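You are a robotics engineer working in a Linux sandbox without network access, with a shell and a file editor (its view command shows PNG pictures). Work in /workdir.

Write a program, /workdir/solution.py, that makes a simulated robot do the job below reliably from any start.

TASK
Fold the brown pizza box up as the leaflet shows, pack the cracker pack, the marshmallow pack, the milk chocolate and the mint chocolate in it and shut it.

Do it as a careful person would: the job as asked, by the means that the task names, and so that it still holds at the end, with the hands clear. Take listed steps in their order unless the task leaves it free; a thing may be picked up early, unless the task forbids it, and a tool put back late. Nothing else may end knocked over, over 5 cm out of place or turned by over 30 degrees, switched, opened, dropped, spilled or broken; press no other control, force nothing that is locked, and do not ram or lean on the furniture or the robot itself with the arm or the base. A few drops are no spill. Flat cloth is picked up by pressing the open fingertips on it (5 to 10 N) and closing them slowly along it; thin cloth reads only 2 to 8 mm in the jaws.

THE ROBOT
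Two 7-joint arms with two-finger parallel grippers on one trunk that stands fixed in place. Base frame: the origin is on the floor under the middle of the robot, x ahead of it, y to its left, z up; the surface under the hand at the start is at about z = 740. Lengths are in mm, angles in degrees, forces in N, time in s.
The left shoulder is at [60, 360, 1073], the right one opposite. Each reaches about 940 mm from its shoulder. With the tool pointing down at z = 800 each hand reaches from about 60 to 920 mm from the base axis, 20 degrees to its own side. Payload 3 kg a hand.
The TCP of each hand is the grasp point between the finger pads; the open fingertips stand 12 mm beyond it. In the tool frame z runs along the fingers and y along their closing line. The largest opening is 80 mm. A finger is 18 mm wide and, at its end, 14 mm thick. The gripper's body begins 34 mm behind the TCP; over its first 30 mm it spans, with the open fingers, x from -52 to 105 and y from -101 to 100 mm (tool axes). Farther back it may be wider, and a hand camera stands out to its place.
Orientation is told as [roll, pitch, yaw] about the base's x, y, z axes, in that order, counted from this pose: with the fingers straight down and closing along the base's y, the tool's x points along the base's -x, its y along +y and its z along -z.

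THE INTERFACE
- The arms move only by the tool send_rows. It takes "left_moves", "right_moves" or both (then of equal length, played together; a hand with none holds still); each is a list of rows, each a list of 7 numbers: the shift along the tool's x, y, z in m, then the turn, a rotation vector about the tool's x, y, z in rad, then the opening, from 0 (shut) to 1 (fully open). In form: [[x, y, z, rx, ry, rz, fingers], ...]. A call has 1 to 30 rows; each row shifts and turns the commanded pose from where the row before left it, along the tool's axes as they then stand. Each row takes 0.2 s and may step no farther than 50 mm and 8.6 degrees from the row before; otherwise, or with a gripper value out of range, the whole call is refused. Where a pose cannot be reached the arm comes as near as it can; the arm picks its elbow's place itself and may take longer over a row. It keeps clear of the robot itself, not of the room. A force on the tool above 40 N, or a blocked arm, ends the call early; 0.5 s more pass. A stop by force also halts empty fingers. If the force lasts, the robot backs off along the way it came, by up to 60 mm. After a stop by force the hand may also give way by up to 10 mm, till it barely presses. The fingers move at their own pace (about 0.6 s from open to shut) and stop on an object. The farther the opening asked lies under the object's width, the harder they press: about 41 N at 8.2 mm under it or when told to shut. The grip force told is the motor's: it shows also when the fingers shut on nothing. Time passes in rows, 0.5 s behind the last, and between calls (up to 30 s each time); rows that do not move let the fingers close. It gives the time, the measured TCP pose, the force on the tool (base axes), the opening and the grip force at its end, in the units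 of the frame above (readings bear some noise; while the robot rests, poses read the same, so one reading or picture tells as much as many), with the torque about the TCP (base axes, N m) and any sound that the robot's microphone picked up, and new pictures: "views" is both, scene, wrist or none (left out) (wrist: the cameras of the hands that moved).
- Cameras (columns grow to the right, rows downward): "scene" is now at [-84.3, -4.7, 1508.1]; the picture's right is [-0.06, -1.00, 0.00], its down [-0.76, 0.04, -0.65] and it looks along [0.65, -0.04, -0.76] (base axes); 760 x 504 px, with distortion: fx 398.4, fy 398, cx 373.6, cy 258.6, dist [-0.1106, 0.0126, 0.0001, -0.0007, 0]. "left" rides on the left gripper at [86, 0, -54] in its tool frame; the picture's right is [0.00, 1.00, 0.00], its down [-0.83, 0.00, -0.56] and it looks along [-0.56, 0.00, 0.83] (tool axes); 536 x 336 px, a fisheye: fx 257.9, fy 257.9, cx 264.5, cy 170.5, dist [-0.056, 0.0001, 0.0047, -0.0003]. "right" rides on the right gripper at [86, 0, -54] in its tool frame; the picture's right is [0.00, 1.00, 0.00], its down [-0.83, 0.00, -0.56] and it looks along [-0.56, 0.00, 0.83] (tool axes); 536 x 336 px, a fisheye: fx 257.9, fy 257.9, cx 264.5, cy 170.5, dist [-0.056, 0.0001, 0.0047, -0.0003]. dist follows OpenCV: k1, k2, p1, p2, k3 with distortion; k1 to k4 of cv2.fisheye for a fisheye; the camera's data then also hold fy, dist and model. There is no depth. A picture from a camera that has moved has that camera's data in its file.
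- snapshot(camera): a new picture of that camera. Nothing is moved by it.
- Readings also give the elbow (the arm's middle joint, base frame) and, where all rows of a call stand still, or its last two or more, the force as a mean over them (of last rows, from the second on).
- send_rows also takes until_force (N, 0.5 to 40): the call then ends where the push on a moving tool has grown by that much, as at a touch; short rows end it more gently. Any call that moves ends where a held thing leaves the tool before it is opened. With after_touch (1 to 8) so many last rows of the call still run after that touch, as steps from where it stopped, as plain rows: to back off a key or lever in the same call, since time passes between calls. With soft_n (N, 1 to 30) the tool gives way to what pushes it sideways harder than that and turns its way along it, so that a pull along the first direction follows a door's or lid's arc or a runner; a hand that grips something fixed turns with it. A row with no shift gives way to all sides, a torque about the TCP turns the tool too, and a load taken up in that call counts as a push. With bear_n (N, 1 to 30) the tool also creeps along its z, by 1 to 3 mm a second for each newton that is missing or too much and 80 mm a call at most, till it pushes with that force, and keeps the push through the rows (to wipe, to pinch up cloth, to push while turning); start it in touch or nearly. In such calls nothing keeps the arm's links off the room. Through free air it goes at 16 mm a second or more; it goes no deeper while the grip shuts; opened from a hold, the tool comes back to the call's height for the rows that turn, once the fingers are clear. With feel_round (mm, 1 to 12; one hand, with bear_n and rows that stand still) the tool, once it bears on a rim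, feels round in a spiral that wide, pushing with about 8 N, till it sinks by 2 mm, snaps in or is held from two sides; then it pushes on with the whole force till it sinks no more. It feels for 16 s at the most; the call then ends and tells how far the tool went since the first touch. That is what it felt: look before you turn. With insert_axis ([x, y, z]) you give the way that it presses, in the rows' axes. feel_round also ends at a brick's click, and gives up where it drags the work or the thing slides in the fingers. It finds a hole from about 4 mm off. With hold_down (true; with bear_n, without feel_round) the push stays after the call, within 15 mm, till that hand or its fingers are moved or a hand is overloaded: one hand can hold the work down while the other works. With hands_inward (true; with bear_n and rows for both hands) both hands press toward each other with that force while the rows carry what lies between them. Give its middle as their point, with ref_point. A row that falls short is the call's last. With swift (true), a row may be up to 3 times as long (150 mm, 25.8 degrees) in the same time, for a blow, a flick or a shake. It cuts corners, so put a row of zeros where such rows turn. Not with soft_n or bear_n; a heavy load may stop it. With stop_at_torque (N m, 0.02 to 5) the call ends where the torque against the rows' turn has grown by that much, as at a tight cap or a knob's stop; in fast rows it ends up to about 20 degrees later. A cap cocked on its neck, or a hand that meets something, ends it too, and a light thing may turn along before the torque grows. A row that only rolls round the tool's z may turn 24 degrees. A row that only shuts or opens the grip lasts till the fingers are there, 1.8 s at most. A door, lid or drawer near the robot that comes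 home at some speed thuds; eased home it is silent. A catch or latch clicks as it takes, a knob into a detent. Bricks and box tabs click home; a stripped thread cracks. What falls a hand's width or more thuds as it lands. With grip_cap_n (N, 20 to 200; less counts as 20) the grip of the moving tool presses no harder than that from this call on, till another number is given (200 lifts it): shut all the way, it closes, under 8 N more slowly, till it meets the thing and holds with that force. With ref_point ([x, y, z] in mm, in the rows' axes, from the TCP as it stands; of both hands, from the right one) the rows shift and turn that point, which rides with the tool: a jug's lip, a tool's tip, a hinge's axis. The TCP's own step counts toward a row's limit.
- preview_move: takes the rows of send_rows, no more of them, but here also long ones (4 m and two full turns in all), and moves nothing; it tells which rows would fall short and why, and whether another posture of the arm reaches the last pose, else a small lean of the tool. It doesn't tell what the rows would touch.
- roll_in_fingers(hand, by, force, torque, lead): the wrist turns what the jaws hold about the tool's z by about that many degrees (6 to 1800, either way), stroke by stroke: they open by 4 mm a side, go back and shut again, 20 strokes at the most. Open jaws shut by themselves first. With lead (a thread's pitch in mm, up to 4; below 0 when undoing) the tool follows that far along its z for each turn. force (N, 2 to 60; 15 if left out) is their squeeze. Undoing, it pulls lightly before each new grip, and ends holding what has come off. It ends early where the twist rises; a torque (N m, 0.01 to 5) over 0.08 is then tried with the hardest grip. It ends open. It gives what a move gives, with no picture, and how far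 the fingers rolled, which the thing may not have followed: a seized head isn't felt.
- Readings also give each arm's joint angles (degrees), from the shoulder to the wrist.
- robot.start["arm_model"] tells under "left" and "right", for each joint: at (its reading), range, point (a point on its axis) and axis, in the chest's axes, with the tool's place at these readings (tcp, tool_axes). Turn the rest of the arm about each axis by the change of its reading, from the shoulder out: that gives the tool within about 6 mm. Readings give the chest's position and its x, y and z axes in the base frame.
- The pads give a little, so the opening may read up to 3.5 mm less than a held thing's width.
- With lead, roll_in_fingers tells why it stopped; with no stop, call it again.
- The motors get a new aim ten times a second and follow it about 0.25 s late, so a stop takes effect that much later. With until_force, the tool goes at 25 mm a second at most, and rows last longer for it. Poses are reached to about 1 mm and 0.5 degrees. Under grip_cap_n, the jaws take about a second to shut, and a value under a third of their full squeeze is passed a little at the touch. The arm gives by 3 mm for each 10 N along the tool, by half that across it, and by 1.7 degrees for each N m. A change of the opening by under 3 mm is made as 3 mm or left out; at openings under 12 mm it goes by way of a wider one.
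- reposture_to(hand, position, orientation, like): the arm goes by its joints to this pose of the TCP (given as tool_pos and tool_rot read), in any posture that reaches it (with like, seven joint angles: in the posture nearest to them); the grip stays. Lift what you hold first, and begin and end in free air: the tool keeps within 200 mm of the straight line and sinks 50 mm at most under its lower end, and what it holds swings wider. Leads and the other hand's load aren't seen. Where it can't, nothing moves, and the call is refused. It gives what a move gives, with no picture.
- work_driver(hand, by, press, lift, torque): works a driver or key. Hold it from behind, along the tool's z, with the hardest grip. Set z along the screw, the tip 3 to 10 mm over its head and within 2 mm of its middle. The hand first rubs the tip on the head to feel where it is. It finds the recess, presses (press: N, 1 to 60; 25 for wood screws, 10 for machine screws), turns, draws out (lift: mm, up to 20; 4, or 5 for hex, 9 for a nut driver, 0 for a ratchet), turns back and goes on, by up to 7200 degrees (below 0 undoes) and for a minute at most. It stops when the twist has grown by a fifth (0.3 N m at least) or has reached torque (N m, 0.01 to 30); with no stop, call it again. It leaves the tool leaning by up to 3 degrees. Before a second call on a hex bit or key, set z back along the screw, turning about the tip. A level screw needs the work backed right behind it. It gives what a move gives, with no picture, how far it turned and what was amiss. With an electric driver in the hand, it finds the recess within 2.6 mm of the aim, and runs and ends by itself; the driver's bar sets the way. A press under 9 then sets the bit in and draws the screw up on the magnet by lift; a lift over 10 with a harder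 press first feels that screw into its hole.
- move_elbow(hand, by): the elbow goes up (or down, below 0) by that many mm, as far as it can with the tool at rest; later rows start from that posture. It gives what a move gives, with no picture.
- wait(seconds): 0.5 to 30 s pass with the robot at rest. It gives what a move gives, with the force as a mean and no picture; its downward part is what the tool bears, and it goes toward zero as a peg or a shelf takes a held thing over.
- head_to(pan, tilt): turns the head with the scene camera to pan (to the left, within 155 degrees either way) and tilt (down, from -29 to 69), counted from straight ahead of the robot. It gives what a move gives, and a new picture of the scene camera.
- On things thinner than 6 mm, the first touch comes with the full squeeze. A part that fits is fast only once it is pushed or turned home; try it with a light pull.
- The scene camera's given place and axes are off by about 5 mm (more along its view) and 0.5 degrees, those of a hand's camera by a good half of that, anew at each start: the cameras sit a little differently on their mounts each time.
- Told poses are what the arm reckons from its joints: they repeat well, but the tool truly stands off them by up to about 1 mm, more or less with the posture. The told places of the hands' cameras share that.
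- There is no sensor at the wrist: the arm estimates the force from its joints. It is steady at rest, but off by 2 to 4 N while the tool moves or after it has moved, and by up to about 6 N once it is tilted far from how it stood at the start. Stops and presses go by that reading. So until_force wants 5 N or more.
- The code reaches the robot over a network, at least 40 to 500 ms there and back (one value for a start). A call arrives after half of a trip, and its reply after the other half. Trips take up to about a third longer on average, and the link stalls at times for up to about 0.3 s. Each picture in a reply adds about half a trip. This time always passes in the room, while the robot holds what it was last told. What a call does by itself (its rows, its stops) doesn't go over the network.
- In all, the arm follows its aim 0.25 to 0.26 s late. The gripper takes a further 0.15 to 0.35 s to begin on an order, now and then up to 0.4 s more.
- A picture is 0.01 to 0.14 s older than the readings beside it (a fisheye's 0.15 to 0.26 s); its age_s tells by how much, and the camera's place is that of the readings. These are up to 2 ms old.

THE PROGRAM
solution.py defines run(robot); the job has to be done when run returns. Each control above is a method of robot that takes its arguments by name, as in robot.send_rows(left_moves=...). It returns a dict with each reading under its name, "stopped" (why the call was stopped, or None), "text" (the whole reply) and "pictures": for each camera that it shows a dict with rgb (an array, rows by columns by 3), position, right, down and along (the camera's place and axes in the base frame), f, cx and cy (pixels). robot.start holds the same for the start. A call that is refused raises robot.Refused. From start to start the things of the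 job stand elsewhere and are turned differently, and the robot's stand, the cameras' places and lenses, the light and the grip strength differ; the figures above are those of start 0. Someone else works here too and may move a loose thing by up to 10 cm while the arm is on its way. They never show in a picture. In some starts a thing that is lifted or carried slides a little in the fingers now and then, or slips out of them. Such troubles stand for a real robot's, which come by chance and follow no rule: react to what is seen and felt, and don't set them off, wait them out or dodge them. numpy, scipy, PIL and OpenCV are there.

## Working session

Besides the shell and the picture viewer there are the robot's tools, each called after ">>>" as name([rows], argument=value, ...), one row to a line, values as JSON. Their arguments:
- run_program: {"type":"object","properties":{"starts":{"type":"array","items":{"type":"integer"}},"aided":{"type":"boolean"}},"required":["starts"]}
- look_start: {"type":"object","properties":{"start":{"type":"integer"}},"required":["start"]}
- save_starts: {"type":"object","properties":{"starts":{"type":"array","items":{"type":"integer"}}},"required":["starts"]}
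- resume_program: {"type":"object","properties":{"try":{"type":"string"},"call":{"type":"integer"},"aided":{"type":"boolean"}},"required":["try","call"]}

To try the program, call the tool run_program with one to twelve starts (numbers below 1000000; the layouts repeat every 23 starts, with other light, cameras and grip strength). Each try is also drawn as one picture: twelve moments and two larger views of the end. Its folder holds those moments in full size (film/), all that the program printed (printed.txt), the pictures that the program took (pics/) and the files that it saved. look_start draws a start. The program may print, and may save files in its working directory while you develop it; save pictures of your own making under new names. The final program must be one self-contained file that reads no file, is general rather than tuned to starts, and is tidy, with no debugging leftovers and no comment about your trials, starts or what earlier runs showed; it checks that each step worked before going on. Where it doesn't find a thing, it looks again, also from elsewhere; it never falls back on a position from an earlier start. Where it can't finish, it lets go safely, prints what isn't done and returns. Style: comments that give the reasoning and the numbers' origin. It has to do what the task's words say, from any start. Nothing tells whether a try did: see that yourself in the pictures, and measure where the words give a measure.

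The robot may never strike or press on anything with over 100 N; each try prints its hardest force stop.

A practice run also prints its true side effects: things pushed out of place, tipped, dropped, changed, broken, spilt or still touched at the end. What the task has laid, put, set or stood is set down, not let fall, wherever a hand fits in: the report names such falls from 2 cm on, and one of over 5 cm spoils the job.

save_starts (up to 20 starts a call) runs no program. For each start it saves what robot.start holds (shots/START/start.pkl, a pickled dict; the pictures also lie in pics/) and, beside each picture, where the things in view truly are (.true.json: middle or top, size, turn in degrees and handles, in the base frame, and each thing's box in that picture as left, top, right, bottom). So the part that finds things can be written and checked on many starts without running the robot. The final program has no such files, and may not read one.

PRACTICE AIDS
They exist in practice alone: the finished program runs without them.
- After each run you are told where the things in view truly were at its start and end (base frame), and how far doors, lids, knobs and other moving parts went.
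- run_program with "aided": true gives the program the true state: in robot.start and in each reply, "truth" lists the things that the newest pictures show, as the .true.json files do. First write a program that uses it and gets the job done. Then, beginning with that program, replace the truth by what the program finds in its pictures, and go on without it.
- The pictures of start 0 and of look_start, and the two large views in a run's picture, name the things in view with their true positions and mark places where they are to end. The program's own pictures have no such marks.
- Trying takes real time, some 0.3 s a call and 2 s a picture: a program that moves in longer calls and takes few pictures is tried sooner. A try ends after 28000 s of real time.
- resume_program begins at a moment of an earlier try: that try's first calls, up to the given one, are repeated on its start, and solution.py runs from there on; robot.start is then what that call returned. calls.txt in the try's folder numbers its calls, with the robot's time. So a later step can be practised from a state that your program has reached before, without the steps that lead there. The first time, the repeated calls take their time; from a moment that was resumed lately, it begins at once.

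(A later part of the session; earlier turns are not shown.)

>>> run_program(starts=[40,30,20,13], aided=true)

```text
start 40: the program ran to its end; ended at 420 s after 217 calls; force stops 0; side effects: none; picture: runs/053_start40/film.png
truly, at the start (base frame, mm): brown pizza box middle [447.0, -141.0, 741.0], turned -92.0 degrees; cracker pack middle [753.0, 64.0, 751.0], turned 23.0 degrees; brown pizza box inside top [449.0, -141.0, 743.0], turned -92.0 degrees; marshmallow pack middle [484.0, 157.0, 752.0], turned -56.0 degrees; milk chocolate middle [607.0, 43.0, 748.0], turned -151.0 degrees; mint chocolate middle [442.0, 52.0, 748.0], turned -12.0 degrees; brown pizza box right back ear middle [550.0, -248.0, 741.0], turned to 0.0 degrees (shut 90.0, open 0.0); brown pizza box back wall middle [555.0, -145.0, 741.0], turned to -0.0 degrees (shut 90.0, open 0.0); brown pizza box right side middle [443.0, -244.0, 741.0], turned to 0.0 degrees (shut 90.0, open 0.0); brown pizza box right lid wing middle [657.0, -243.0, 741.0], turned to 0.0 degrees (shut 90.0, open 0.0); brown pizza box lid middle [658.0, -150.0, 741.0], turned to 0.0 degrees (shut 90.0, open 0.0); brown pizza box left back ear middle [559.0, -43.0, 741.0], turned to 0.0 degrees (shut 90.0, open 0.0); brown pizza box left side middle [451.0, -38.0, 741.0], turned to 0.0 degrees (shut 90.0, open 0.0); brown pizza box right front ear middle [333.0, -239.0, 741.0], turned to -0.0 degrees (shut 90.0, open 0.0); brown pizza box front wall middle [339.0, -136.0, 741.0], turned to -0.0 degrees (shut 90.0, open 0.0); brown pizza box left lid wing middle [665.0, -57.0, 741.0], turned to 0.0 degrees (shut 90.0, open 0.0)
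truly, at the end (base frame, mm): brown pizza box middle [493.0, -100.0, 742.0], turned -91.0 degrees; cracker pack middle [749.0, 126.0, 751.0], turned 23.0 degrees; brown pizza box inside top [494.0, -100.0, 743.0], turned -91.0 degrees; marshmallow pack middle [484.0, 157.0, 752.0], turned -56.0 degrees; milk chocolate middle [606.0, 94.0, 748.0], turned -151.0 degrees; mint chocolate middle [582.0, 182.0, 748.0], turned -12.0 degrees; brown pizza box left side middle [494.0, -21.0, 766.0], turned to 88.8 degrees (shut 90.0, open 0.0); brown pizza box right side middle [492.0, -180.0, 766.0], turned to 88.8 degrees (shut 90.0, open 0.0); brown pizza box left back ear middle [575.0, -49.0, 766.0], turned to 86.8 degrees (shut 90.0, open 0.0); brown pizza box right back ear middle [576.0, -154.0, 766.0], turned to 83.9 degrees (shut 90.0, open 0.0); brown pizza box wall top middle [412.0, -100.0, 790.0], turned to 80.8 degrees (shut 90.0, open 0.0); brown pizza box inner wall middle [416.0, -100.0, 767.0], turned to 98.2 degrees (shut 90.0, open 0.0); brown pizza box back wall middle [601.0, -101.0, 742.0], turned to -0.1 degrees (shut 90.0, open 0.0); brown pizza box front wall middle [408.0, -100.0, 766.0], turned to 89.5 degrees (shut 90.0, open 0.0); brown pizza box left lid wing middle [708.0, -10.0, 742.0], turned to 1.2 degrees (shut 90.0, open 0.0); brown pizza box right lid wing middle [706.0, -196.0, 742.0], turned to 0.2 degrees (shut 90.0, open 0.0)
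truly, parts that move: brown pizza box right back ear turns from 90 (shut) to 0 (open) degrees: 0 at the start, -8.9 to 147.7 on the way, 83.9 at the end; brown pizza box back wall turns from 90 (shut) to 0 (open) degrees: -0 at the start, -1.1 to 3.1 on the way, -0.1 at the end; brown pizza box right side turns from 90 (shut) to 0 (open) degrees: 0 at the start, 0 to 140.4 on the way, 88.8 at the end; brown pizza box right lid wing turns from 90 (shut) to 0 (open) degrees: 0 at the start, 0 to 0.4 on the way, 0.2 at the end; brown pizza box lid turns from 90 (shut) to 0 (open) degrees: 0 at the start, 0 to 1.1 on the way, 0 at the end; brown pizza box left back ear turns from 90 (shut) to 0 (open) degrees: 0 at the start, -7.9 to 148.3 on the way, 86.8 at the end; brown pizza box left side turns from 90 (shut) to 0 (open) degrees: 0 at the start, 0 to 139.9 on the way, 88.8 at the end; brown pizza box right front ear turns from 90 (shut) to 0 (open) degrees: -0 at the start, -8.7 to 148 on the way, 89.6 at the end
survey 13 t24; set_out 79 t146; fold_sides 110 t229; fold_ears 144 t303; 191 ['roll_in'] stopped in row 3 (left hand): the held thing left the tool; 
193 ['roll_in'] stopped in row 5 (left hand): the held thing left the tool; 
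fold_front 217 t419;

start 30: the program ran to its end; ended at 402 s after 230 calls; force stops 0; side effects: none; picture: runs/053_start30/film.png
truly, at the start (base frame, mm): brown pizza box middle [477.0, -105.0, 741.0], turned -115.0 degrees; cracker pack middle [626.0, 87.0, 751.0], turned 32.0 degrees; brown pizza box inside top [478.0, -106.0, 743.0], turned -115.0 degrees; marshmallow pack middle [813.0, -53.0, 752.0], turned -144.0 degrees; milk chocolate middle [682.0, 214.0, 748.0], turned 166.0 degrees; mint chocolate middle [564.0, 139.0, 748.0], turned -133.0 degrees; brown pizza box back wall middle [574.0, -152.0, 741.0], turned to -0.0 degrees (shut 90.0, open 0.0); brown pizza box right back ear middle [530.0, -244.0, 741.0], turned to 0.0 degrees (shut 90.0, open 0.0); brown pizza box right side middle [432.0, -198.0, 741.0], turned to 0.0 degrees (shut 90.0, open 0.0); brown pizza box lid middle [668.0, -196.0, 741.0], turned to 0.0 degrees (shut 90.0, open 0.0); brown pizza box left back ear middle [618.0, -58.0, 741.0], turned to 0.0 degrees (shut 90.0, open 0.0); brown pizza box right lid wing middle [630.0, -281.0, 741.0], turned to 0.0 degrees (shut 90.0, open 0.0); brown pizza box left side middle [521.0, -12.0, 741.0], turned to 0.0 degrees (shut 90.0, open 0.0); brown pizza box left lid wing middle [710.0, -113.0, 741.0], turned to 0.0 degrees (shut 90.0, open 0.0); brown pizza box front wall middle [379.0, -58.0, 741.0], turned to -0.0 degrees (shut 90.0, open 0.0); brown pizza box right front ear middle [333.0, -151.0, 741.0], turned to -0.0 degrees (shut 90.0, open 0.0)
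truly, at the end (base frame, mm): brown pizza box middle [447.0, -35.0, 742.0], turned -91.0 degrees; cracker pack middle [798.0, 159.0, 751.0], turned 32.0 degrees; brown pizza box inside top [448.0, -35.0, 743.0], turned -91.0 degrees; marshmallow pack middle [646.0, 144.0, 752.0], turned -144.0 degrees; milk chocolate middle [705.0, 229.0, 748.0], turned 164.0 degrees; mint chocolate middle [564.0, 139.0, 748.0], turned -133.0 degrees; brown pizza box right side middle [446.0, -115.0, 766.0], turned to 88.9 degrees (shut 90.0, open 0.0); brown pizza box left side middle [448.0, 44.0, 766.0], turned to 88.9 degrees (shut 90.0, open 0.0); brown pizza box right back ear middle [530.0, -89.0, 766.0], turned to 83.8 degrees (shut 90.0, open 0.0); brown pizza box left back ear middle [530.0, 16.0, 766.0], turned to 86.4 degrees (shut 90.0, open 0.0); brown pizza box wall top middle [366.0, -34.0, 790.0], turned to 84.4 degrees (shut 90.0, open 0.0); brown pizza box inner wall middle [369.0, -34.0, 766.0], turned to 94.7 degrees (shut 90.0, open 0.0); brown pizza box back wall middle [555.0, -36.0, 742.0], turned to -0.1 degrees (shut 90.0, open 0.0); brown pizza box front wall middle [362.0, -34.0, 766.0], turned to 89.4 degrees (shut 90.0, open 0.0); brown pizza box right lid wing middle [660.0, -131.0, 742.0], turned to 0.1 degrees (shut 90.0, open 0.0); brown pizza box left lid wing middle [662.0, 55.0, 742.0], turned to 1.3 degrees (shut 90.0, open 0.0)
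truly, parts that move: brown pizza box back wall turns from 90 (shut) to 0 (open) degrees: -0 at the start, -1.1 to 3 on the way, -0.1 at the end; brown pizza box right back ear turns from 90 (shut) to 0 (open) degrees: 0 at the start, -7.1 to 148.4 on the way, 83.8 at the end; brown pizza box right side turns from 90 (shut) to 0 (open) degrees: 0 at the start, 0 to 139.5 on the way, 88.9 at the end; brown pizza box lid turns from 90 (shut) to 0 (open) degrees: 0 at the start, 0 to 1 on the way, 0 at the end; brown pizza box left back ear turns from 90 (shut) to 0 (open) degrees: 0 at the start, -8.1 to 148.1 on the way, 86.4 at the end; brown pizza box right lid wing turns from 90 (shut) to 0 (open) degrees: 0 at the start, 0 to 0.1 on the way, 0.1 at the end; brown pizza box left side turns from 90 (shut) to 0 (open) degrees: 0 at the start, 0 to 140 on the way, 88.9 at the end; brown pizza box left lid wing turns from 90 (shut) to 0 (open) degrees: 0 at the start, 0 to 1.5 on the way, 1.3 at the end
survey 13 t21; set_out 91 t150; fold_sides 123 t229; fold_ears 157 t298; 202 ['roll_in'] stopped in row 4 (left hand): the held thing left the tool; 
206 ['roll_in'] stopped in row 4 (left hand): the held thing left the tool; 
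fold_front 230 t401;

start 20: the program ran to its end; ended at 448 s after 290 calls; force stops 1, the hardest at 40 N; side effects: none; picture: runs/053_start20/film.png
truly, at the start (base frame, mm): brown pizza box middle [515.0, -88.0, 741.0], turned -141.0 degrees; cracker pack middle [881.0, 86.0, 751.0], turned 104.0 degrees; brown pizza box inside top [516.0, -89.0, 743.0], turned -141.0 degrees; marshmallow pack middle [684.0, 112.0, 752.0], turned -2.0 degrees; milk chocolate middle [775.0, -106.0, 748.0], turned 131.0 degrees; mint chocolate middle [630.0, 191.0, 748.0], turned -158.0 degrees; brown pizza box lid middle [647.0, -253.0, 741.0], turned to 0.0 degrees (shut 90.0, open 0.0); brown pizza box right lid wing middle [576.0, -313.0, 741.0], turned to 0.0 degrees (shut 90.0, open 0.0); brown pizza box left front ear middle [526.0, 62.0, 741.0], turned to -0.0 degrees (shut 90.0, open 0.0); brown pizza box back wall middle [582.0, -172.0, 741.0], turned to -0.0 degrees (shut 90.0, open 0.0); brown pizza box right back ear middle [501.0, -236.0, 741.0], turned to 0.0 degrees (shut 90.0, open 0.0); brown pizza box left lid wing middle [721.0, -197.0, 741.0], turned to 0.0 degrees (shut 90.0, open 0.0); brown pizza box lid flap middle [708.0, -330.0, 741.0], turned to 0.0 degrees (shut 90.0, open 0.0); brown pizza box left back ear middle [662.0, -108.0, 741.0], turned to 0.0 degrees (shut 90.0, open 0.0); brown pizza box right side middle [434.0, -152.0, 741.0], turned to 0.0 degrees (shut 90.0, open 0.0); brown pizza box inner wall middle [413.0, 39.0, 741.0], turned to 0.0 degrees (shut 90.0, open 0.0)
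truly, at the end (base frame, mm): brown pizza box middle [420.0, -24.0, 742.0], turned -90.0 degrees; cracker pack middle [827.0, 279.0, 751.0], turned 115.0 degrees; brown pizza box inside top [422.0, -24.0, 743.0], turned -90.0 degrees; marshmallow pack middle [743.0, 166.0, 752.0], turned -3.0 degrees; milk chocolate middle [566.0, 142.0, 748.0], turned 161.0 degrees; mint chocolate middle [630.0, 191.0, 748.0], turned -158.0 degrees; brown pizza box left side middle [420.0, 58.0, 766.0], turned to 83.7 degrees (shut 90.0, open 0.0); brown pizza box right side middle [420.0, -105.0, 766.0], turned to 84.2 degrees (shut 90.0, open 0.0); brown pizza box left back ear middle [503.0, 31.0, 768.0], turned to 86.3 degrees (shut 90.0, open 0.0); brown pizza box right back ear middle [504.0, -79.0, 768.0], turned to 83.1 degrees (shut 90.0, open 0.0); brown pizza box left front ear middle [338.0, 29.0, 769.0], turned to 87.6 degrees (shut 90.0, open 0.0); brown pizza box right front ear middle [336.0, -76.0, 768.0], turned to 84.6 degrees (shut 90.0, open 0.0); brown pizza box inner wall middle [328.0, -24.0, 792.0], turned to 65.0 degrees (shut 90.0, open 0.0); brown pizza box back wall middle [528.0, -24.0, 742.0], turned to -0.0 degrees (shut 90.0, open 0.0); brown pizza box left lid wing middle [635.0, 68.0, 742.0], turned to 0.2 degrees (shut 90.0, open 0.0); brown pizza box right lid wing middle [634.0, -118.0, 742.0], turned to 0.2 degrees (shut 90.0, open 0.0)
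truly, parts that move: brown pizza box lid turns from 90 (shut) to 0 (open) degrees: 0 at the start, 0 to 0.3 on the way, 0 at the end; brown pizza box right lid wing turns from 90 (shut) to 0 (open) degrees: 0 at the start, 0 to 0.2 on the way, 0.2 at the end; brown pizza box left front ear turns from 90 (shut) to 0 (open) degrees: -0 at the start, -8.5 to 148 on the way, 87.6 at the end; brown pizza box back wall turns from 90 (shut) to 0 (open) degrees: -0 at the start, -1.2 to 1.3 on the way, -0 at the end; brown pizza box right back ear turns from 90 (shut) to 0 (open) degrees: 0 at the start, -10.7 to 148.4 on the way, 83.1 at the end; brown pizza box left lid wing turns from 90 (shut) to 0 (open) degrees: 0 at the start, 0 to 0.3 on the way, 0.2 at the end; brown pizza box lid flap turns from 90 (shut) to 0 (open) degrees: 0 at the start, 0 to 0.1 on the way, 0.1 at the end; brown pizza box left back ear turns from 90 (shut) to 0 (open) degrees: 0 at the start, -8.8 to 148.2 on the way, 86.3 at the end
survey 13 t18; 69 ['feel_table'] stopped in row 8 (right hand): the force on the tool passed 
set_out 82 t137; fold_sides 113 t212; fold_ears 147 t276; 194 ['roll_in'] stopped in row 2 (left hand): the held thing left the tool; 
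255 ['roll_in'] stopped in row 2 (left hand): the held thing left the tool; 
fold_front 290 t447; TROUBLE it did not work in 2 goes

start 13: the program ran to its end; ended at 360 s after 198 calls; force stops 0; side effects: none; picture: runs/053_start13/film.png
truly, at the start (base frame, mm): brown pizza box middle [542.0, -115.0, 741.0], turned -142.0 degrees; cracker pack middle [821.0, -51.0, 751.0], turned -45.0 degrees; brown pizza box inside top [543.0, -116.0, 743.0], turned -142.0 degrees; marshmallow pack middle [721.0, 11.0, 752.0], turned -46.0 degrees; milk chocolate middle [679.0, 158.0, 748.0], turned -72.0 degrees; mint chocolate middle [565.0, 131.0, 748.0], turned -14.0 degrees; brown pizza box right lid wing middle [602.0, -340.0, 741.0], turned to 0.0 degrees (shut 90.0, open 0.0); brown pizza box right back ear middle [528.0, -263.0, 741.0], turned to 0.0 degrees (shut 90.0, open 0.0); brown pizza box lid middle [673.0, -280.0, 741.0], turned to 0.0 degrees (shut 90.0, open 0.0); brown pizza box back wall middle [609.0, -200.0, 741.0], turned to -0.0 degrees (shut 90.0, open 0.0); brown pizza box lid flap middle [734.0, -357.0, 741.0], turned to 0.0 degrees (shut 90.0, open 0.0); brown pizza box left lid wing middle [748.0, -225.0, 741.0], turned to 0.0 degrees (shut 90.0, open 0.0); brown pizza box right side middle [461.0, -179.0, 741.0], turned to 0.0 degrees (shut 90.0, open 0.0); brown pizza box left back ear middle [690.0, -135.0, 741.0], turned to 0.0 degrees (shut 90.0, open 0.0); brown pizza box left side middle [623.0, -51.0, 741.0], turned to 0.0 degrees (shut 90.0, open 0.0); leaflet middle [909.0, -381.0, 873.0], turned -135.0 degrees
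truly, at the end (base frame, mm): brown pizza box middle [445.0, -37.0, 742.0], turned -89.0 degrees; cracker pack middle [815.0, 235.0, 751.0], turned -44.0 degrees; brown pizza box inside top [446.0, -37.0, 743.0], turned -89.0 degrees; marshmallow pack middle [790.0, 131.0, 752.0], turned -46.0 degrees; milk chocolate middle [679.0, 158.0, 748.0], turned -72.0 degrees; mint chocolate middle [565.0, 131.0, 748.0], turned -14.0 degrees; brown pizza box left side middle [443.0, 43.0, 766.0], turned to 88.7 degrees (shut 90.0, open 0.0); brown pizza box right side middle [446.0, -116.0, 766.0], turned to 88.7 degrees (shut 90.0, open 0.0); brown pizza box left back ear middle [526.0, 18.0, 766.0], turned to 86.7 degrees (shut 90.0, open 0.0); brown pizza box right back ear middle [529.0, -87.0, 766.0], turned to 83.8 degrees (shut 90.0, open 0.0); brown pizza box wall top middle [364.0, -39.0, 790.0], turned to 80.6 degrees (shut 90.0, open 0.0); brown pizza box inner wall middle [367.0, -38.0, 767.0], turned to 98.4 degrees (shut 90.0, open 0.0); brown pizza box back wall middle [553.0, -34.0, 742.0], turned to -0.0 degrees (shut 90.0, open 0.0); brown pizza box front wall middle [360.0, -39.0, 766.0], turned to 89.5 degrees (shut 90.0, open 0.0); brown pizza box left lid wing middle [657.0, 61.0, 742.0], turned to 0.1 degrees (shut 90.0, open 0.0); brown pizza box right lid wing middle [661.0, -125.0, 742.0], turned to 0.1 degrees (shut 90.0, open 0.0)
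truly, parts that move: brown pizza box right lid wing turns from 90 (shut) to 0 (open) degrees: 0 at the start, 0 to 0.1 on the way, 0.1 at the end; brown pizza box right back ear turns from 90 (shut) to 0 (open) degrees: 0 at the start, -7.5 to 148.1 on the way, 83.8 at the end; brown pizza box lid turns from 90 (shut) to 0 (open) degrees: 0 at the start, 0 to 1.3 on the way, 0 at the end; brown pizza box back wall turns from 90 (shut) to 0 (open) degrees: -0 at the start, -1.1 to 3.1 on the way, -0 at the end; brown pizza box lid flap turns from 90 (shut) to 0 (open) degrees: 0 at the start, 0 to 0.1 on the way, 0 at the end; brown pizza box left lid wing turns from 90 (shut) to 0 (open) degrees: 0 at the start, 0 to 0.1 on the way, 0.1 at the end; brown pizza box right side turns from 90 (shut) to 0 (open) degrees: 0 at the start, 0 to 139.7 on the way, 88.7 at the end; brown pizza box left back ear turns from 90 (shut) to 0 (open) degrees: 0 at the start, -9.7 to 148.2 on the way, 86.7 at the end
survey 13 t19; set_out 64 t108; fold_sides 95 t187; fold_ears 129 t258; fold_front 198 t359;
```

```bash
cd /workdir && cat dev/tr.sh && wc -l dev/p*.py solution.py && dev/tr.sh 053_start20 roll_in 1
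```

```text
#!/bin/sh
# tr.sh TRY method nth : compact trace
awk -v m=">> $2" -v k=${3:-1} 'index($0,m){n++} n==k{print} />> look/{if(n==k)exit}' /workdir/runs/$1/log.txt | grep -v ">>" | sed -e 's/| \[[-0-9]*, 21[0-9], [0-9]*\].* o[0-9.]* //' -e "s/'//g" -e 's/stopped in row/STOP/' -e 's/ hand): the//' -e 's/, /,/g' -e 's/: /:/g' -e 's/ *true//' | cut -c1-90 | awk '/^ *\{/{printf " %s", $0; next}{printf "\n%s", $0}END{print ""}'
    73 dev/p0.py
   298 dev/p1.py
   271 dev/p1_old.py
   103 dev/p1b.py
   158 dev/p2.py
   149 dev/p2_047.py
   250 dev/p3.py
   207 dev/p3_047.py
   248 dev/p3_049.py
   830 dev/p4.py
   675 dev/p4_047.py
   819 dev/p4_049.py
  1804 solution.py
  5885 total

165 t325 L6 | [0,-110,91] F[0,-2,0] o39.6   {wt:59,iw:2,lfe:88,fw:67,rfe:85} ([0,3,2],0)
167 t326 L5 | [0,-98,85] F[2,-1,1] o39.6   {wt:67,iw:4,lfe:88,fw:72,rfe:86} ([0,3,1],0)
169 t328 L5 | [0,-93,72] F[-1,1,2] o39.7   {wt:77,iw:6,lfe:88,fw:74,rfe:88} ([0,3,1],0)
171 t330 L6 | [0,-88,59] F[-1,-1,5] o36.1   {wt:92,iw:9,lfe:94,fw:76,rfe:94} ([0,3,1],0)
173 t332 L6 | [0,-74,56] F[1,-3,4] o38.8   {wt:87,iw:6,lfe:104,fw:91,rfe:100} ([0,3,1],0)
175 t333 L4 | [0,-67,56] F[0,-1,2] o44.8   {wt:90,iw:9,lfe:100,fw:91,rfe:95} ([0,3,1],0)
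177 t335 L4 | [0,-66,48] F[0,0,6] o44.8   {wt:98,iw:18,lfe:95,fw:91,rfe:94} ([0,3,1],0)
179 t336 R3 | [0,-65,47] F[0,1,4] o44.9   {rs:90,ls:92,wt:98,iw:18,lfe:95,fw:91,rfe:93} ([0,3,1],0)
181 t337 L4 | [0,-67,40] F[1,2,3] o40.1   {rs:90,ls:92,wt:99,iw:28,lfe:94,fw:91,rfe:92} ([0,1,1],0)
183 t340 L4 | [0,-71,30] F[0,0,2] o32.0   {rs:90,ls:90,wt:97,iw:49,lfe:90,fw:89,rfe:90} ([-1,-1,1],0)
185 t341 L4 | [0,-71,29] F[1,1,1] o32.2   {rs:90,ls:90,wt:97,iw:54,lfe:90,fw:89,rfe:90} ([-1,0,2],0)
187 t342 L4 | [0,-72,22] F[0,-1,1] o32.5   {rs:90,ls:90,wt:97,iw:57,lfe:90,fw:89,rfe:90} ([-1,-1,1],0)
189 t344 L4 | [0,-75,22] F[0,-1,0] o25.4   {rs:89,ls:89,wt:88,iw:74,lfe:90,fw:89,rfe:90} ([-2,-2,2],1)
191 t346 L4 | [-1,-78,22] F[-1,-1,2] o18.7   {rs:88,ls:88,wt:72,iw:98,lfe:90,fw:90,rfe:90} ([-2,-2,2],0)
193 t347 L4 | [-1,-79,21] F[-1,-1,0] o10.9 STOP 2 (left held thing left the tool; the comm  {rs:88,ls:88,wt:70,iw:110,lfe:90,fw:90,rfe:90} ([-2,1,2],0)
195 t349 L5R5 | [0,-81,22] F[0,0,0] o12.7   {rs:88,ls:88,wt:70,iw:109,lfe:90,fw:90,rfe:90} ([-2,-1,2],0)
197 t351 L4 | [1,-80,24] F[-1,0,2] o10.4   {rs:88,ls:88,wt:70,iw:110,lfe:90,fw:90,rfe:90} ([-2,0,3],1)
199 t352 L4 | [0,-81,23] F[0,0,-1] o9.1   {rs:88,ls:88,wt:69,iw:111,lfe:90,fw:90,rfe:90} ([-2,0,3],0)
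201 t354 L4 | [1,-81,22] F[-4,-4,14] o9.1   {rs:88,ls:88,wt:69,iw:111,lfe:90,fw:90,rfe:90} ([-2,0,2],0)
203 t356 L4 | [1,-82,18] F[-2,-3,12] o15.0   {rs:88,ls:88,wt:72,iw:100,lfe:90,fw:89,rfe:90} ([-1,-4,2],0)
205 t358 L4 | [1,-81,19] F[0,0,0] o15.7   {rs:88,ls:88,wt:72,iw:100,lfe:90,fw:89,rfe:90} ([-1,-3,1],0)
207 t360 L4 | [0,-83,22] F[0,-1,-2] o21.0   {rs:88,ls:88,wt:73,iw:93,lfe:90,fw:89,rfe:90} ([-1,-8,3],1)
209 t361 L2 | [0,-83,24] F[-1,-1,-1] o75.5   {rs:86,ls:86,wt:54,iw:62,lfe:86,fw:53,rfe:85} ([-1,-11,1],0)
211 t362 L3 | [0,-65,112] F[-1,0,-2] o80.0   {rs:86,ls:86,wt:54,iw:62,lfe:86,fw:53,rfe:84} ([-1,-4,1],0)
213 t363 L3 | [0,-81,68] F[-1,-1,3] o0.0 
214 t365 L7 | [0,-79,63] F[-6,0,26] o0.0 
215 t367 L2 | [0,-80,113] F[0,-1,0] o0.0 
216 t368 L4 | [-42,-79,70] F[-1,0,4] o0.0 
217 t370 L7 | [-42,-78,63] F[-5,0,28] o0.0 
218 t371 L2 | [-42,-79,113] F[-1,0,0] o0.0 
219 t373 L5 | [45,-80,70] F[-1,-1,3] o0.0 
220 t375 L7 | [45,-79,64] F[-5,0,24] o0.0 
221 t377 L2 | [43,-81,112] F[-1,-1,0] o0.0 
```

```bash
cd /workdir && cat dev/p3.py
```

```text
# ---------------------------------------------------------------------------------------------------
# Room on the table.  The table's frame has its origin at the near corner, x toward the back and y to the left.
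# ---------------------------------------------------------------------------------------------------
DEPTH = 530                         # the leaflet stands at the back of the table, 575 mm from the front edge
Grasp = namedtuple('Grasp', 'hand pose width plain twist')  # the pose is told in the pack's frame; twist is joint 7


def on_table(table, points):
    """How far the points lie inside the table's edges."""
    return table.into(points)[..., :2].min(-1)


def block(frame, half_width, front, back, height):
    return frame.moved(0, (front + back) / 2, 0), (2 * half_width, back - front, height)


def standing_box(frame):
    """What stands up of the box once its walls, wings and flap are folded."""
    return [block(frame, 82, -87, 87, 51), block(frame, 78, 87, FLAP_Y + 30, 42)]


def walls_around(frame):
    """The same for a pack that lies in the box or on its lid.  The walls are made thick toward the outside, so that
    none passes between the points by which a hand is tested."""
    sides = [block(frame.moved(k * 96, 0, 0), 20, -87, FLAP_Y, 51) for k in (-1, 1)]
    return sides + [block(frame, 82, y, y + depth, 51) for y, depth in ((-116, 40), (78, 20), (FLAP_Y, 40))]


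def top_at(point, blocks):
    """The height of the topmost block under the point, or the table's."""
    return max([TABLE_Z] + [frame.origin[2] + size[2] for frame, size in blocks
                            if (abs(frame.into(point))[:2] < vec(*size[:2]) / 2).all()])


def clearance(points, blocks):
    """The distance of each point from the nearest block: (the frame under its middle, its size)."""
    gaps = [np.linalg.norm((abs(frame.into(points)) - vec(*size) / (2, 2, 1)).clip(0), axis=-1) for frame, size in blocks]
    return np.min(gaps + [np.full(points.shape[:-1], 100.0)], 0)


def footprint(name):
    length, width, _ = PACKS[name]
    return np.array([(x * length / 2, y * width / 2, 0) for x in np.linspace(-1, 1, 5) for y in (-1, 0, 1)])


def hand_points(pose):
    """Points on the fingers, which flare to 28 mm, and on the underside of the gripper's body and its camera."""
    fingers = [(x, k * (pose.opening / 2 + y), z) for x in (-FINGER_X, FINGER_X) for k in (-1, 1)
               for y, z in ((0, TIP), (FINGER_Y, TIP), (28, -8))]
    body = [(x, y, z) for x in (-31, 31) for y in range(-100, 101, 25) for z in (-34, -70)]
    return pose.p + np.array(fingers + body + [(-52, 0, -34), (-52, 0, -70), (105, 0, -40)]) @ pose.R.T


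@functools.cache
def ways_to_grasp(name):
    """(cost, pose in the pack's frame, width between the jaws), the cheapest first.  A plain grasp, from straight above
    across the middle, costs nothing.  The others lean, take the pack by an end or askew, and so reach 140 mm farther."""
    ways = []
    for quarter, lean, end, skew, tilt in itertools.product(
            range(4), (0, 15, 30, 45, -15, -25), (0, 0.7, 1, -0.7, -1), (0, 12, -12, 25, -25), (0, 10, -10)):
        length, width = PACKS[name][:2][::-1 if quarter % 2 else 1]
        between = width / cos(skew) + 2 * FINGER_X * abs(sin(skew))
        if between > 75 or end * lean < 0:
            continue
        place = Frame(0, 0, 0, 90 * quarter).moved(-end * (length / 2 - 1 - width / 2 * abs(sin(skew))), 0, skew)
        R = turn(X, tilt) @ turn(Y, -lean) @ np.diag([1.0, -1.0, -1.0])
        # Upright fingertips end a third of the way up the pack; leaning ones keep 4 mm off the table.
        tip = max(PACKS[name][2] / 3, 4 + FINGER_X * abs(sin(lean)) + (between / 2 + 20) * abs(sin(tilt)))
        cost = abs(lean) / 12 + 3 * abs(end) + abs(skew) / 6 + abs(tilt) / 2.5 + max(0, between - 60) / 2.5
        ways.append((cost, place.pose(Pose((tip + TIP * cos(lean)) * Z, R, min(80, between + 18))), width))
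    return sorted(ways, key=lambda way: way[0])


def best_grasp(name, pack, blocks):
    """The cheapest grasp that an arm reaches and that keeps the hand off the blocks, with its cost."""
    best = math.inf, None
    for cost, local, width in ways_to_grasp(name):
        if cost > best[0]:
            break
        pose = pack.pose(local)
        for hand in HANDS:
            span, twist = reach_of(hand, pose)
            # The left hand is the one that packs, and its joint 7 stands at -45 to 45 over the box.
            total = (cost + 0.8 * max(0, span - STRETCH + 5) + (hand == 'right')
                     + abs(twist) / 500 + max(0, abs(twist + 45) - 158) / 3)
            if span < 716 and total < best[0] and clearance(hand_points(pose), blocks).min() > 2:
                best = total, Grasp(hand, local, width, cost == 0 and hand == 'left' and span < STRETCH + 3, twist)
    return best


def free_spot(name, pack, grasp, table, keep_off, others, later):
    """Where to lay the pack: off the blocks keep_off, with room for the hand among the others, and where the left hand
    can take it plainly among the blocks that stand later."""
    shifts = grid(Frame(0, 0, 0, 0), np.arange(300, 850, 8), np.arange(-250, 700, 8)).reshape(-1, 1, 3)
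    shifts = shifts[(on_table(table, shifts) > 30)[:, 0] & (table.into(shifts)[:, 0, 0] < DEPTH - 50)]
    plain = ways_to_grasp(name)[0][1]
    best = math.inf, None
    for angle in (0, 30, -30, 60, -60, 90, -90):
        frame = Frame(0, 0, TABLE_Z, pack.yaw + angle)
        outline, held = frame.out(footprint(name)) + shifts, frame.pose(grasp.pose)
        room = np.minimum(clearance(outline, keep_off + others), on_table(table, outline)).min(1)
        hand = np.minimum(clearance(hand_points(held) + shifts, others).min(1),
                          clearance(hand_points(frame.pose(plain)) + shifts, later).min(1))
        span, twist = reach_of(grasp.hand, held._replace(p=held.p + shifts[:, 0]))
        distance = np.linalg.norm((shifts[:, 0] - SHOULDER['left'])[:, :2], axis=1)
        cost = ((14 - room).clip(0) + (8 - hand).clip(0) - room.clip(0, 35) / 15
                + (span - STRETCH).clip(0) + (420 - span).clip(0)
                + (abs(twist + 45) - 150).clip(0) + (abs(twist - grasp.twist) - 150).clip(0)
                + (distance - 765).clip(0) / 4 + np.linalg.norm((shifts[:, 0] - pack.origin)[:, :2], axis=1) / 120 + abs(angle) / 90)
        if cost.min() < best[0]:
            best = cost.min(), Frame(*shifts[cost.argmin(), 0, :2], TABLE_Z, frame.yaw)
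    return best


def place_box(table, poses, supported, overhanging=(), near=None):
    """The box frame at which the arms reach these (hand, pose), the supported points (x, y, margin) lie on the
    table and the overhanging ones beyond it.  Best is square to the robot, a little to the right of its middle."""
    shifts = grid(Frame(0, 0, 0, 0), np.arange(420, 620, 3), np.arange(-280, 140, 3)).reshape(-1, 3)
    best = math.inf, None
    for yaw in np.arange(-125, -84, 5) if near is None else near.yaw + np.arange(-25, 26, 5):
        frame = Frame(0, 0, TABLE_Z, yaw)
        cost = np.linalg.norm(shifts - (480, -115, 0), axis=1) / 50 + abs(yaw + 90) / 4
        if near is not None:
            cost += np.linalg.norm((shifts - near.origin)[:, :2], axis=1) / 25 + abs(yaw - near.yaw) / 4
        for hand, pose in poses:
            pose = frame.pose(pose)
            pose = pose._replace(p=pose.p + shifts)
            # An arm follows less closely when nearly stretched.  Nearer than 360 mm to its own shoulder,
            # it swings its wrist inward, toward the other one.
            span = reach_of(hand, pose)[0]
            cost += (span - STRETCH + 10).clip(0) + (span - STRETCH + 30).clip(0) / 10
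            cost += (table.into(pose.p)[:, 0] - DEPTH + 30).clip(0)
            cost += (360 - np.linalg.norm((pose.p - SHOULDER[hand])[:, :2], axis=1)).clip(0)
        for sign, points in ((1, supported), (-1, overhanging)):
            for x, y, margin in points:
                cost += (margin - sign * on_table(table, frame.out((x, y, 0)) + shifts)).clip(0)
        if cost.min() < best[0]:
            best = cost.min(), Frame(*shifts[cost.argmin(), :2], TABLE_Z, yaw)
    return best[1]


def apart(a, b, lever=200):
    """How far two frames are apart, with their turn counted at this distance."""
    return np.linalg.norm(a.origin - b.origin) + lever * abs(math.radians(wrap(a.yaw - b.yaw)))


def between_frames(a, b, step):
    return [a.toward(b, share) for share in np.linspace(0, 1, int(apart(a, b) / step) + 2)]


# ---------------------------------------------------------------------------------------------------
# Poses at the box, in the box frame
# ---------------------------------------------------------------------------------------------------
SET = 0.57                          # a crease springs back to this share of the angle to which it was bent
SIDE_Y, WING_Y = 25, 227            # where the fingers push: the flat blank balances at the first


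def lookout(hand):
    """High over the hand's own side; its camera then sees the whole box."""
    return hand_at((SIDE[hand] * 130, 40, 220), -Z, SIDE[hand] * X, 80)


def edge_grip(hand, frame, y, tilt):
    """Shut fingers on the table against the side edge of the blank, leaning by tilt toward their shoulder."""
    outward, point = SIDE[hand] * X, vec(SIDE[hand] * (FLOOR_X + WALL), y, 0)
    pose = corner_at(point, outward, -3)
    Q = turn(unit(np.cross(Z, frame.into(SHOULDER[hand]) - point)), tilt)
    pose = Pose(point + Q @ (pose.p - point), Q @ pose.R, 0)
    return raised(pose, -(pose.p + pose.R @ vec(0, 0, TIP))[2] + abs(pose.R[2, :2]) @ (FINGER_X, FINGER_Y))


def edge_grips(frame):
    """The grip on both edges that is nearest to the point of balance and in reach, and its y."""
    for y, tilt in ((SIDE_Y, 0), (SIDE_Y, 6), (-40, 6), (-100, 6), (-100, 12), (-100, 17)):
        grips = {hand: edge_grip(hand, frame, y, 0) for hand in HANDS}
        for hand in HANDS:
            if reach_of(hand, frame.pose(grips[hand]))[0] > STRETCH - 8:
                grips[hand] = edge_grip(hand, frame, y, tilt)
        if all(reach_of(hand, frame.pose(grip))[0] < STRETCH - 8 for hand, grip in grips.items()):
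            break
    return grips, y


class Rims:
    """The two sides, the two wings or the flap, and the poses of the fingers that fold them.  The creases lie hinge
    away from the point middle.  Each is bent to peak degrees for hold seconds, and should then stay at enough."""

    def __init__(self, names, middle, hinge, width, peak, hold, enough):
        self.names, self.middle, self.hinge, self.width = names, middle, hinge, width
        self.peak, self.hold, self.enough = peak, hold, enough
        self.pair, self.edge, self.foot = len(names) == 2, hinge + width, (hinge + HALF, 3, 0)
        self.outward = {hand: PANELS[name][3] for hand, name in names.items()}
        self.level = dict.fromkeys(names, 0)

    def finger(self, hand, x, z, lean=-6):
        way = self.outward[hand]
        return corner_at(self.middle + x * way + (z + self.level[hand]) * Z, way, lean, 1 if self.pair else -1)

    def behind(self, angle):
        """x, z and lean for a finger behind a rim at this angle.  Up to the upright its side pushes the rim's edge,
        11.5 mm above its tip; beyond that its corner pushes the rim's face."""
        along = self.width - (angle >= 90) * np.interp(angle, (90, 140), (11.5, 7.5))
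        x, z = self.hinge + along * cos(angle) + HALF * sin(angle), HALF + along * sin(angle) - HALF * cos(angle)
        if angle < 90:
            return x, max(z - 11.5, 1), 0
        return x, z, min(0.4 * (angle - 90), 20) if self.pair else -3


def on_lid(back, lid, along, inside=0.0):
    """The point so far along the lid from its crease and so far off its inner side, at these two crease angles."""
    slope = back + lid
    return vec(0, FLOOR_Y + BACK * cos(back) + along * cos(slope) - inside * sin(slope),
               HALF + BACK * sin(back) + along * sin(slope) + inside * cos(slope))


def on_flap(back, lid, flap, along, inside=0.0):
    slope = back + lid + flap
    return on_lid(back, lid, LID) + along * vec(0, cos(slope), sin(slope)) + inside * vec(0, -sin(slope), cos(slope))


def rear_finger_at(point, lean=0):
    """The wide open right hand with the tip of its rear pad at the point; the front finger is lower by lean."""
    return hand_at(point - 40 * vec(0, cos(lean), sin(lean)), vec(0, sin(lean), -cos(lean)), X, 80)


def backstop(x, y, z):
    """The left hand's shut fingers behind the back wall, leaning out of the right hand's way."""
    return corner_at(vec(x, y + FINGER_X, z), vec(-sin(40), cos(40), 0), 35)


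def front_clamp(x=0, z=10, lean=0, opening=30):
    """The left hand astride the finished front wall."""
    return hand_at((x, -80.5, z), -Z * cos(lean) + X * sin(lean), -X, opening)


def plan_places(table):
    """Where the box is to lie for its walls, for its flap, and for packing and shutting."""
    squeezes = [(h, corner_at(vec(SIDE[h] * x, y, 0), SIDE[h] * X, -6)) for h in HANDS for x, y in ((131, SIDE_Y), (119, WING_Y))]
    ears = [(h, hand_at((SIDE[h] * x, y, 31), -Z, SIDE[h] * X)) for h in HANDS for x, y in ((79, -123), (125, -75))]
    # The front wall is lifted from beyond the table's edge, while its crease lies on the table.
    walls = place_box(table, squeezes + ears, [(0, -FLOOR_Y, 20), (-131, SIDE_Y, 10), (131, SIDE_Y, 10)],
                      [(x, TIP_Y + 7, 14) for x in (-FINGER_Y, 0, FINGER_Y)])
    flap = [('right', corner_at(vec(0, FLAP_Y + RIM + 5, 0), Y, -6, -1)), ('left', front_clamp())]
    shut = [('right', hand_at((0, FLAP_Y + 13, 16), -Z, X)), ('right', rear_finger_at(vec(0, -20, 50))),
            ('left', backstop(-25, 100, 32))]
    corners = [(-FLOOR_X, -87, 10), (FLOOR_X, -87, -25)]        # the left one gets pressed down
    flap_place = place_box(table, flap, [(0, -50, 5), (0, FLAP_Y + RIM, 30)], near=walls)
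    return walls, flap_place, place_box(table, shut, corners, near=flap_place)
```

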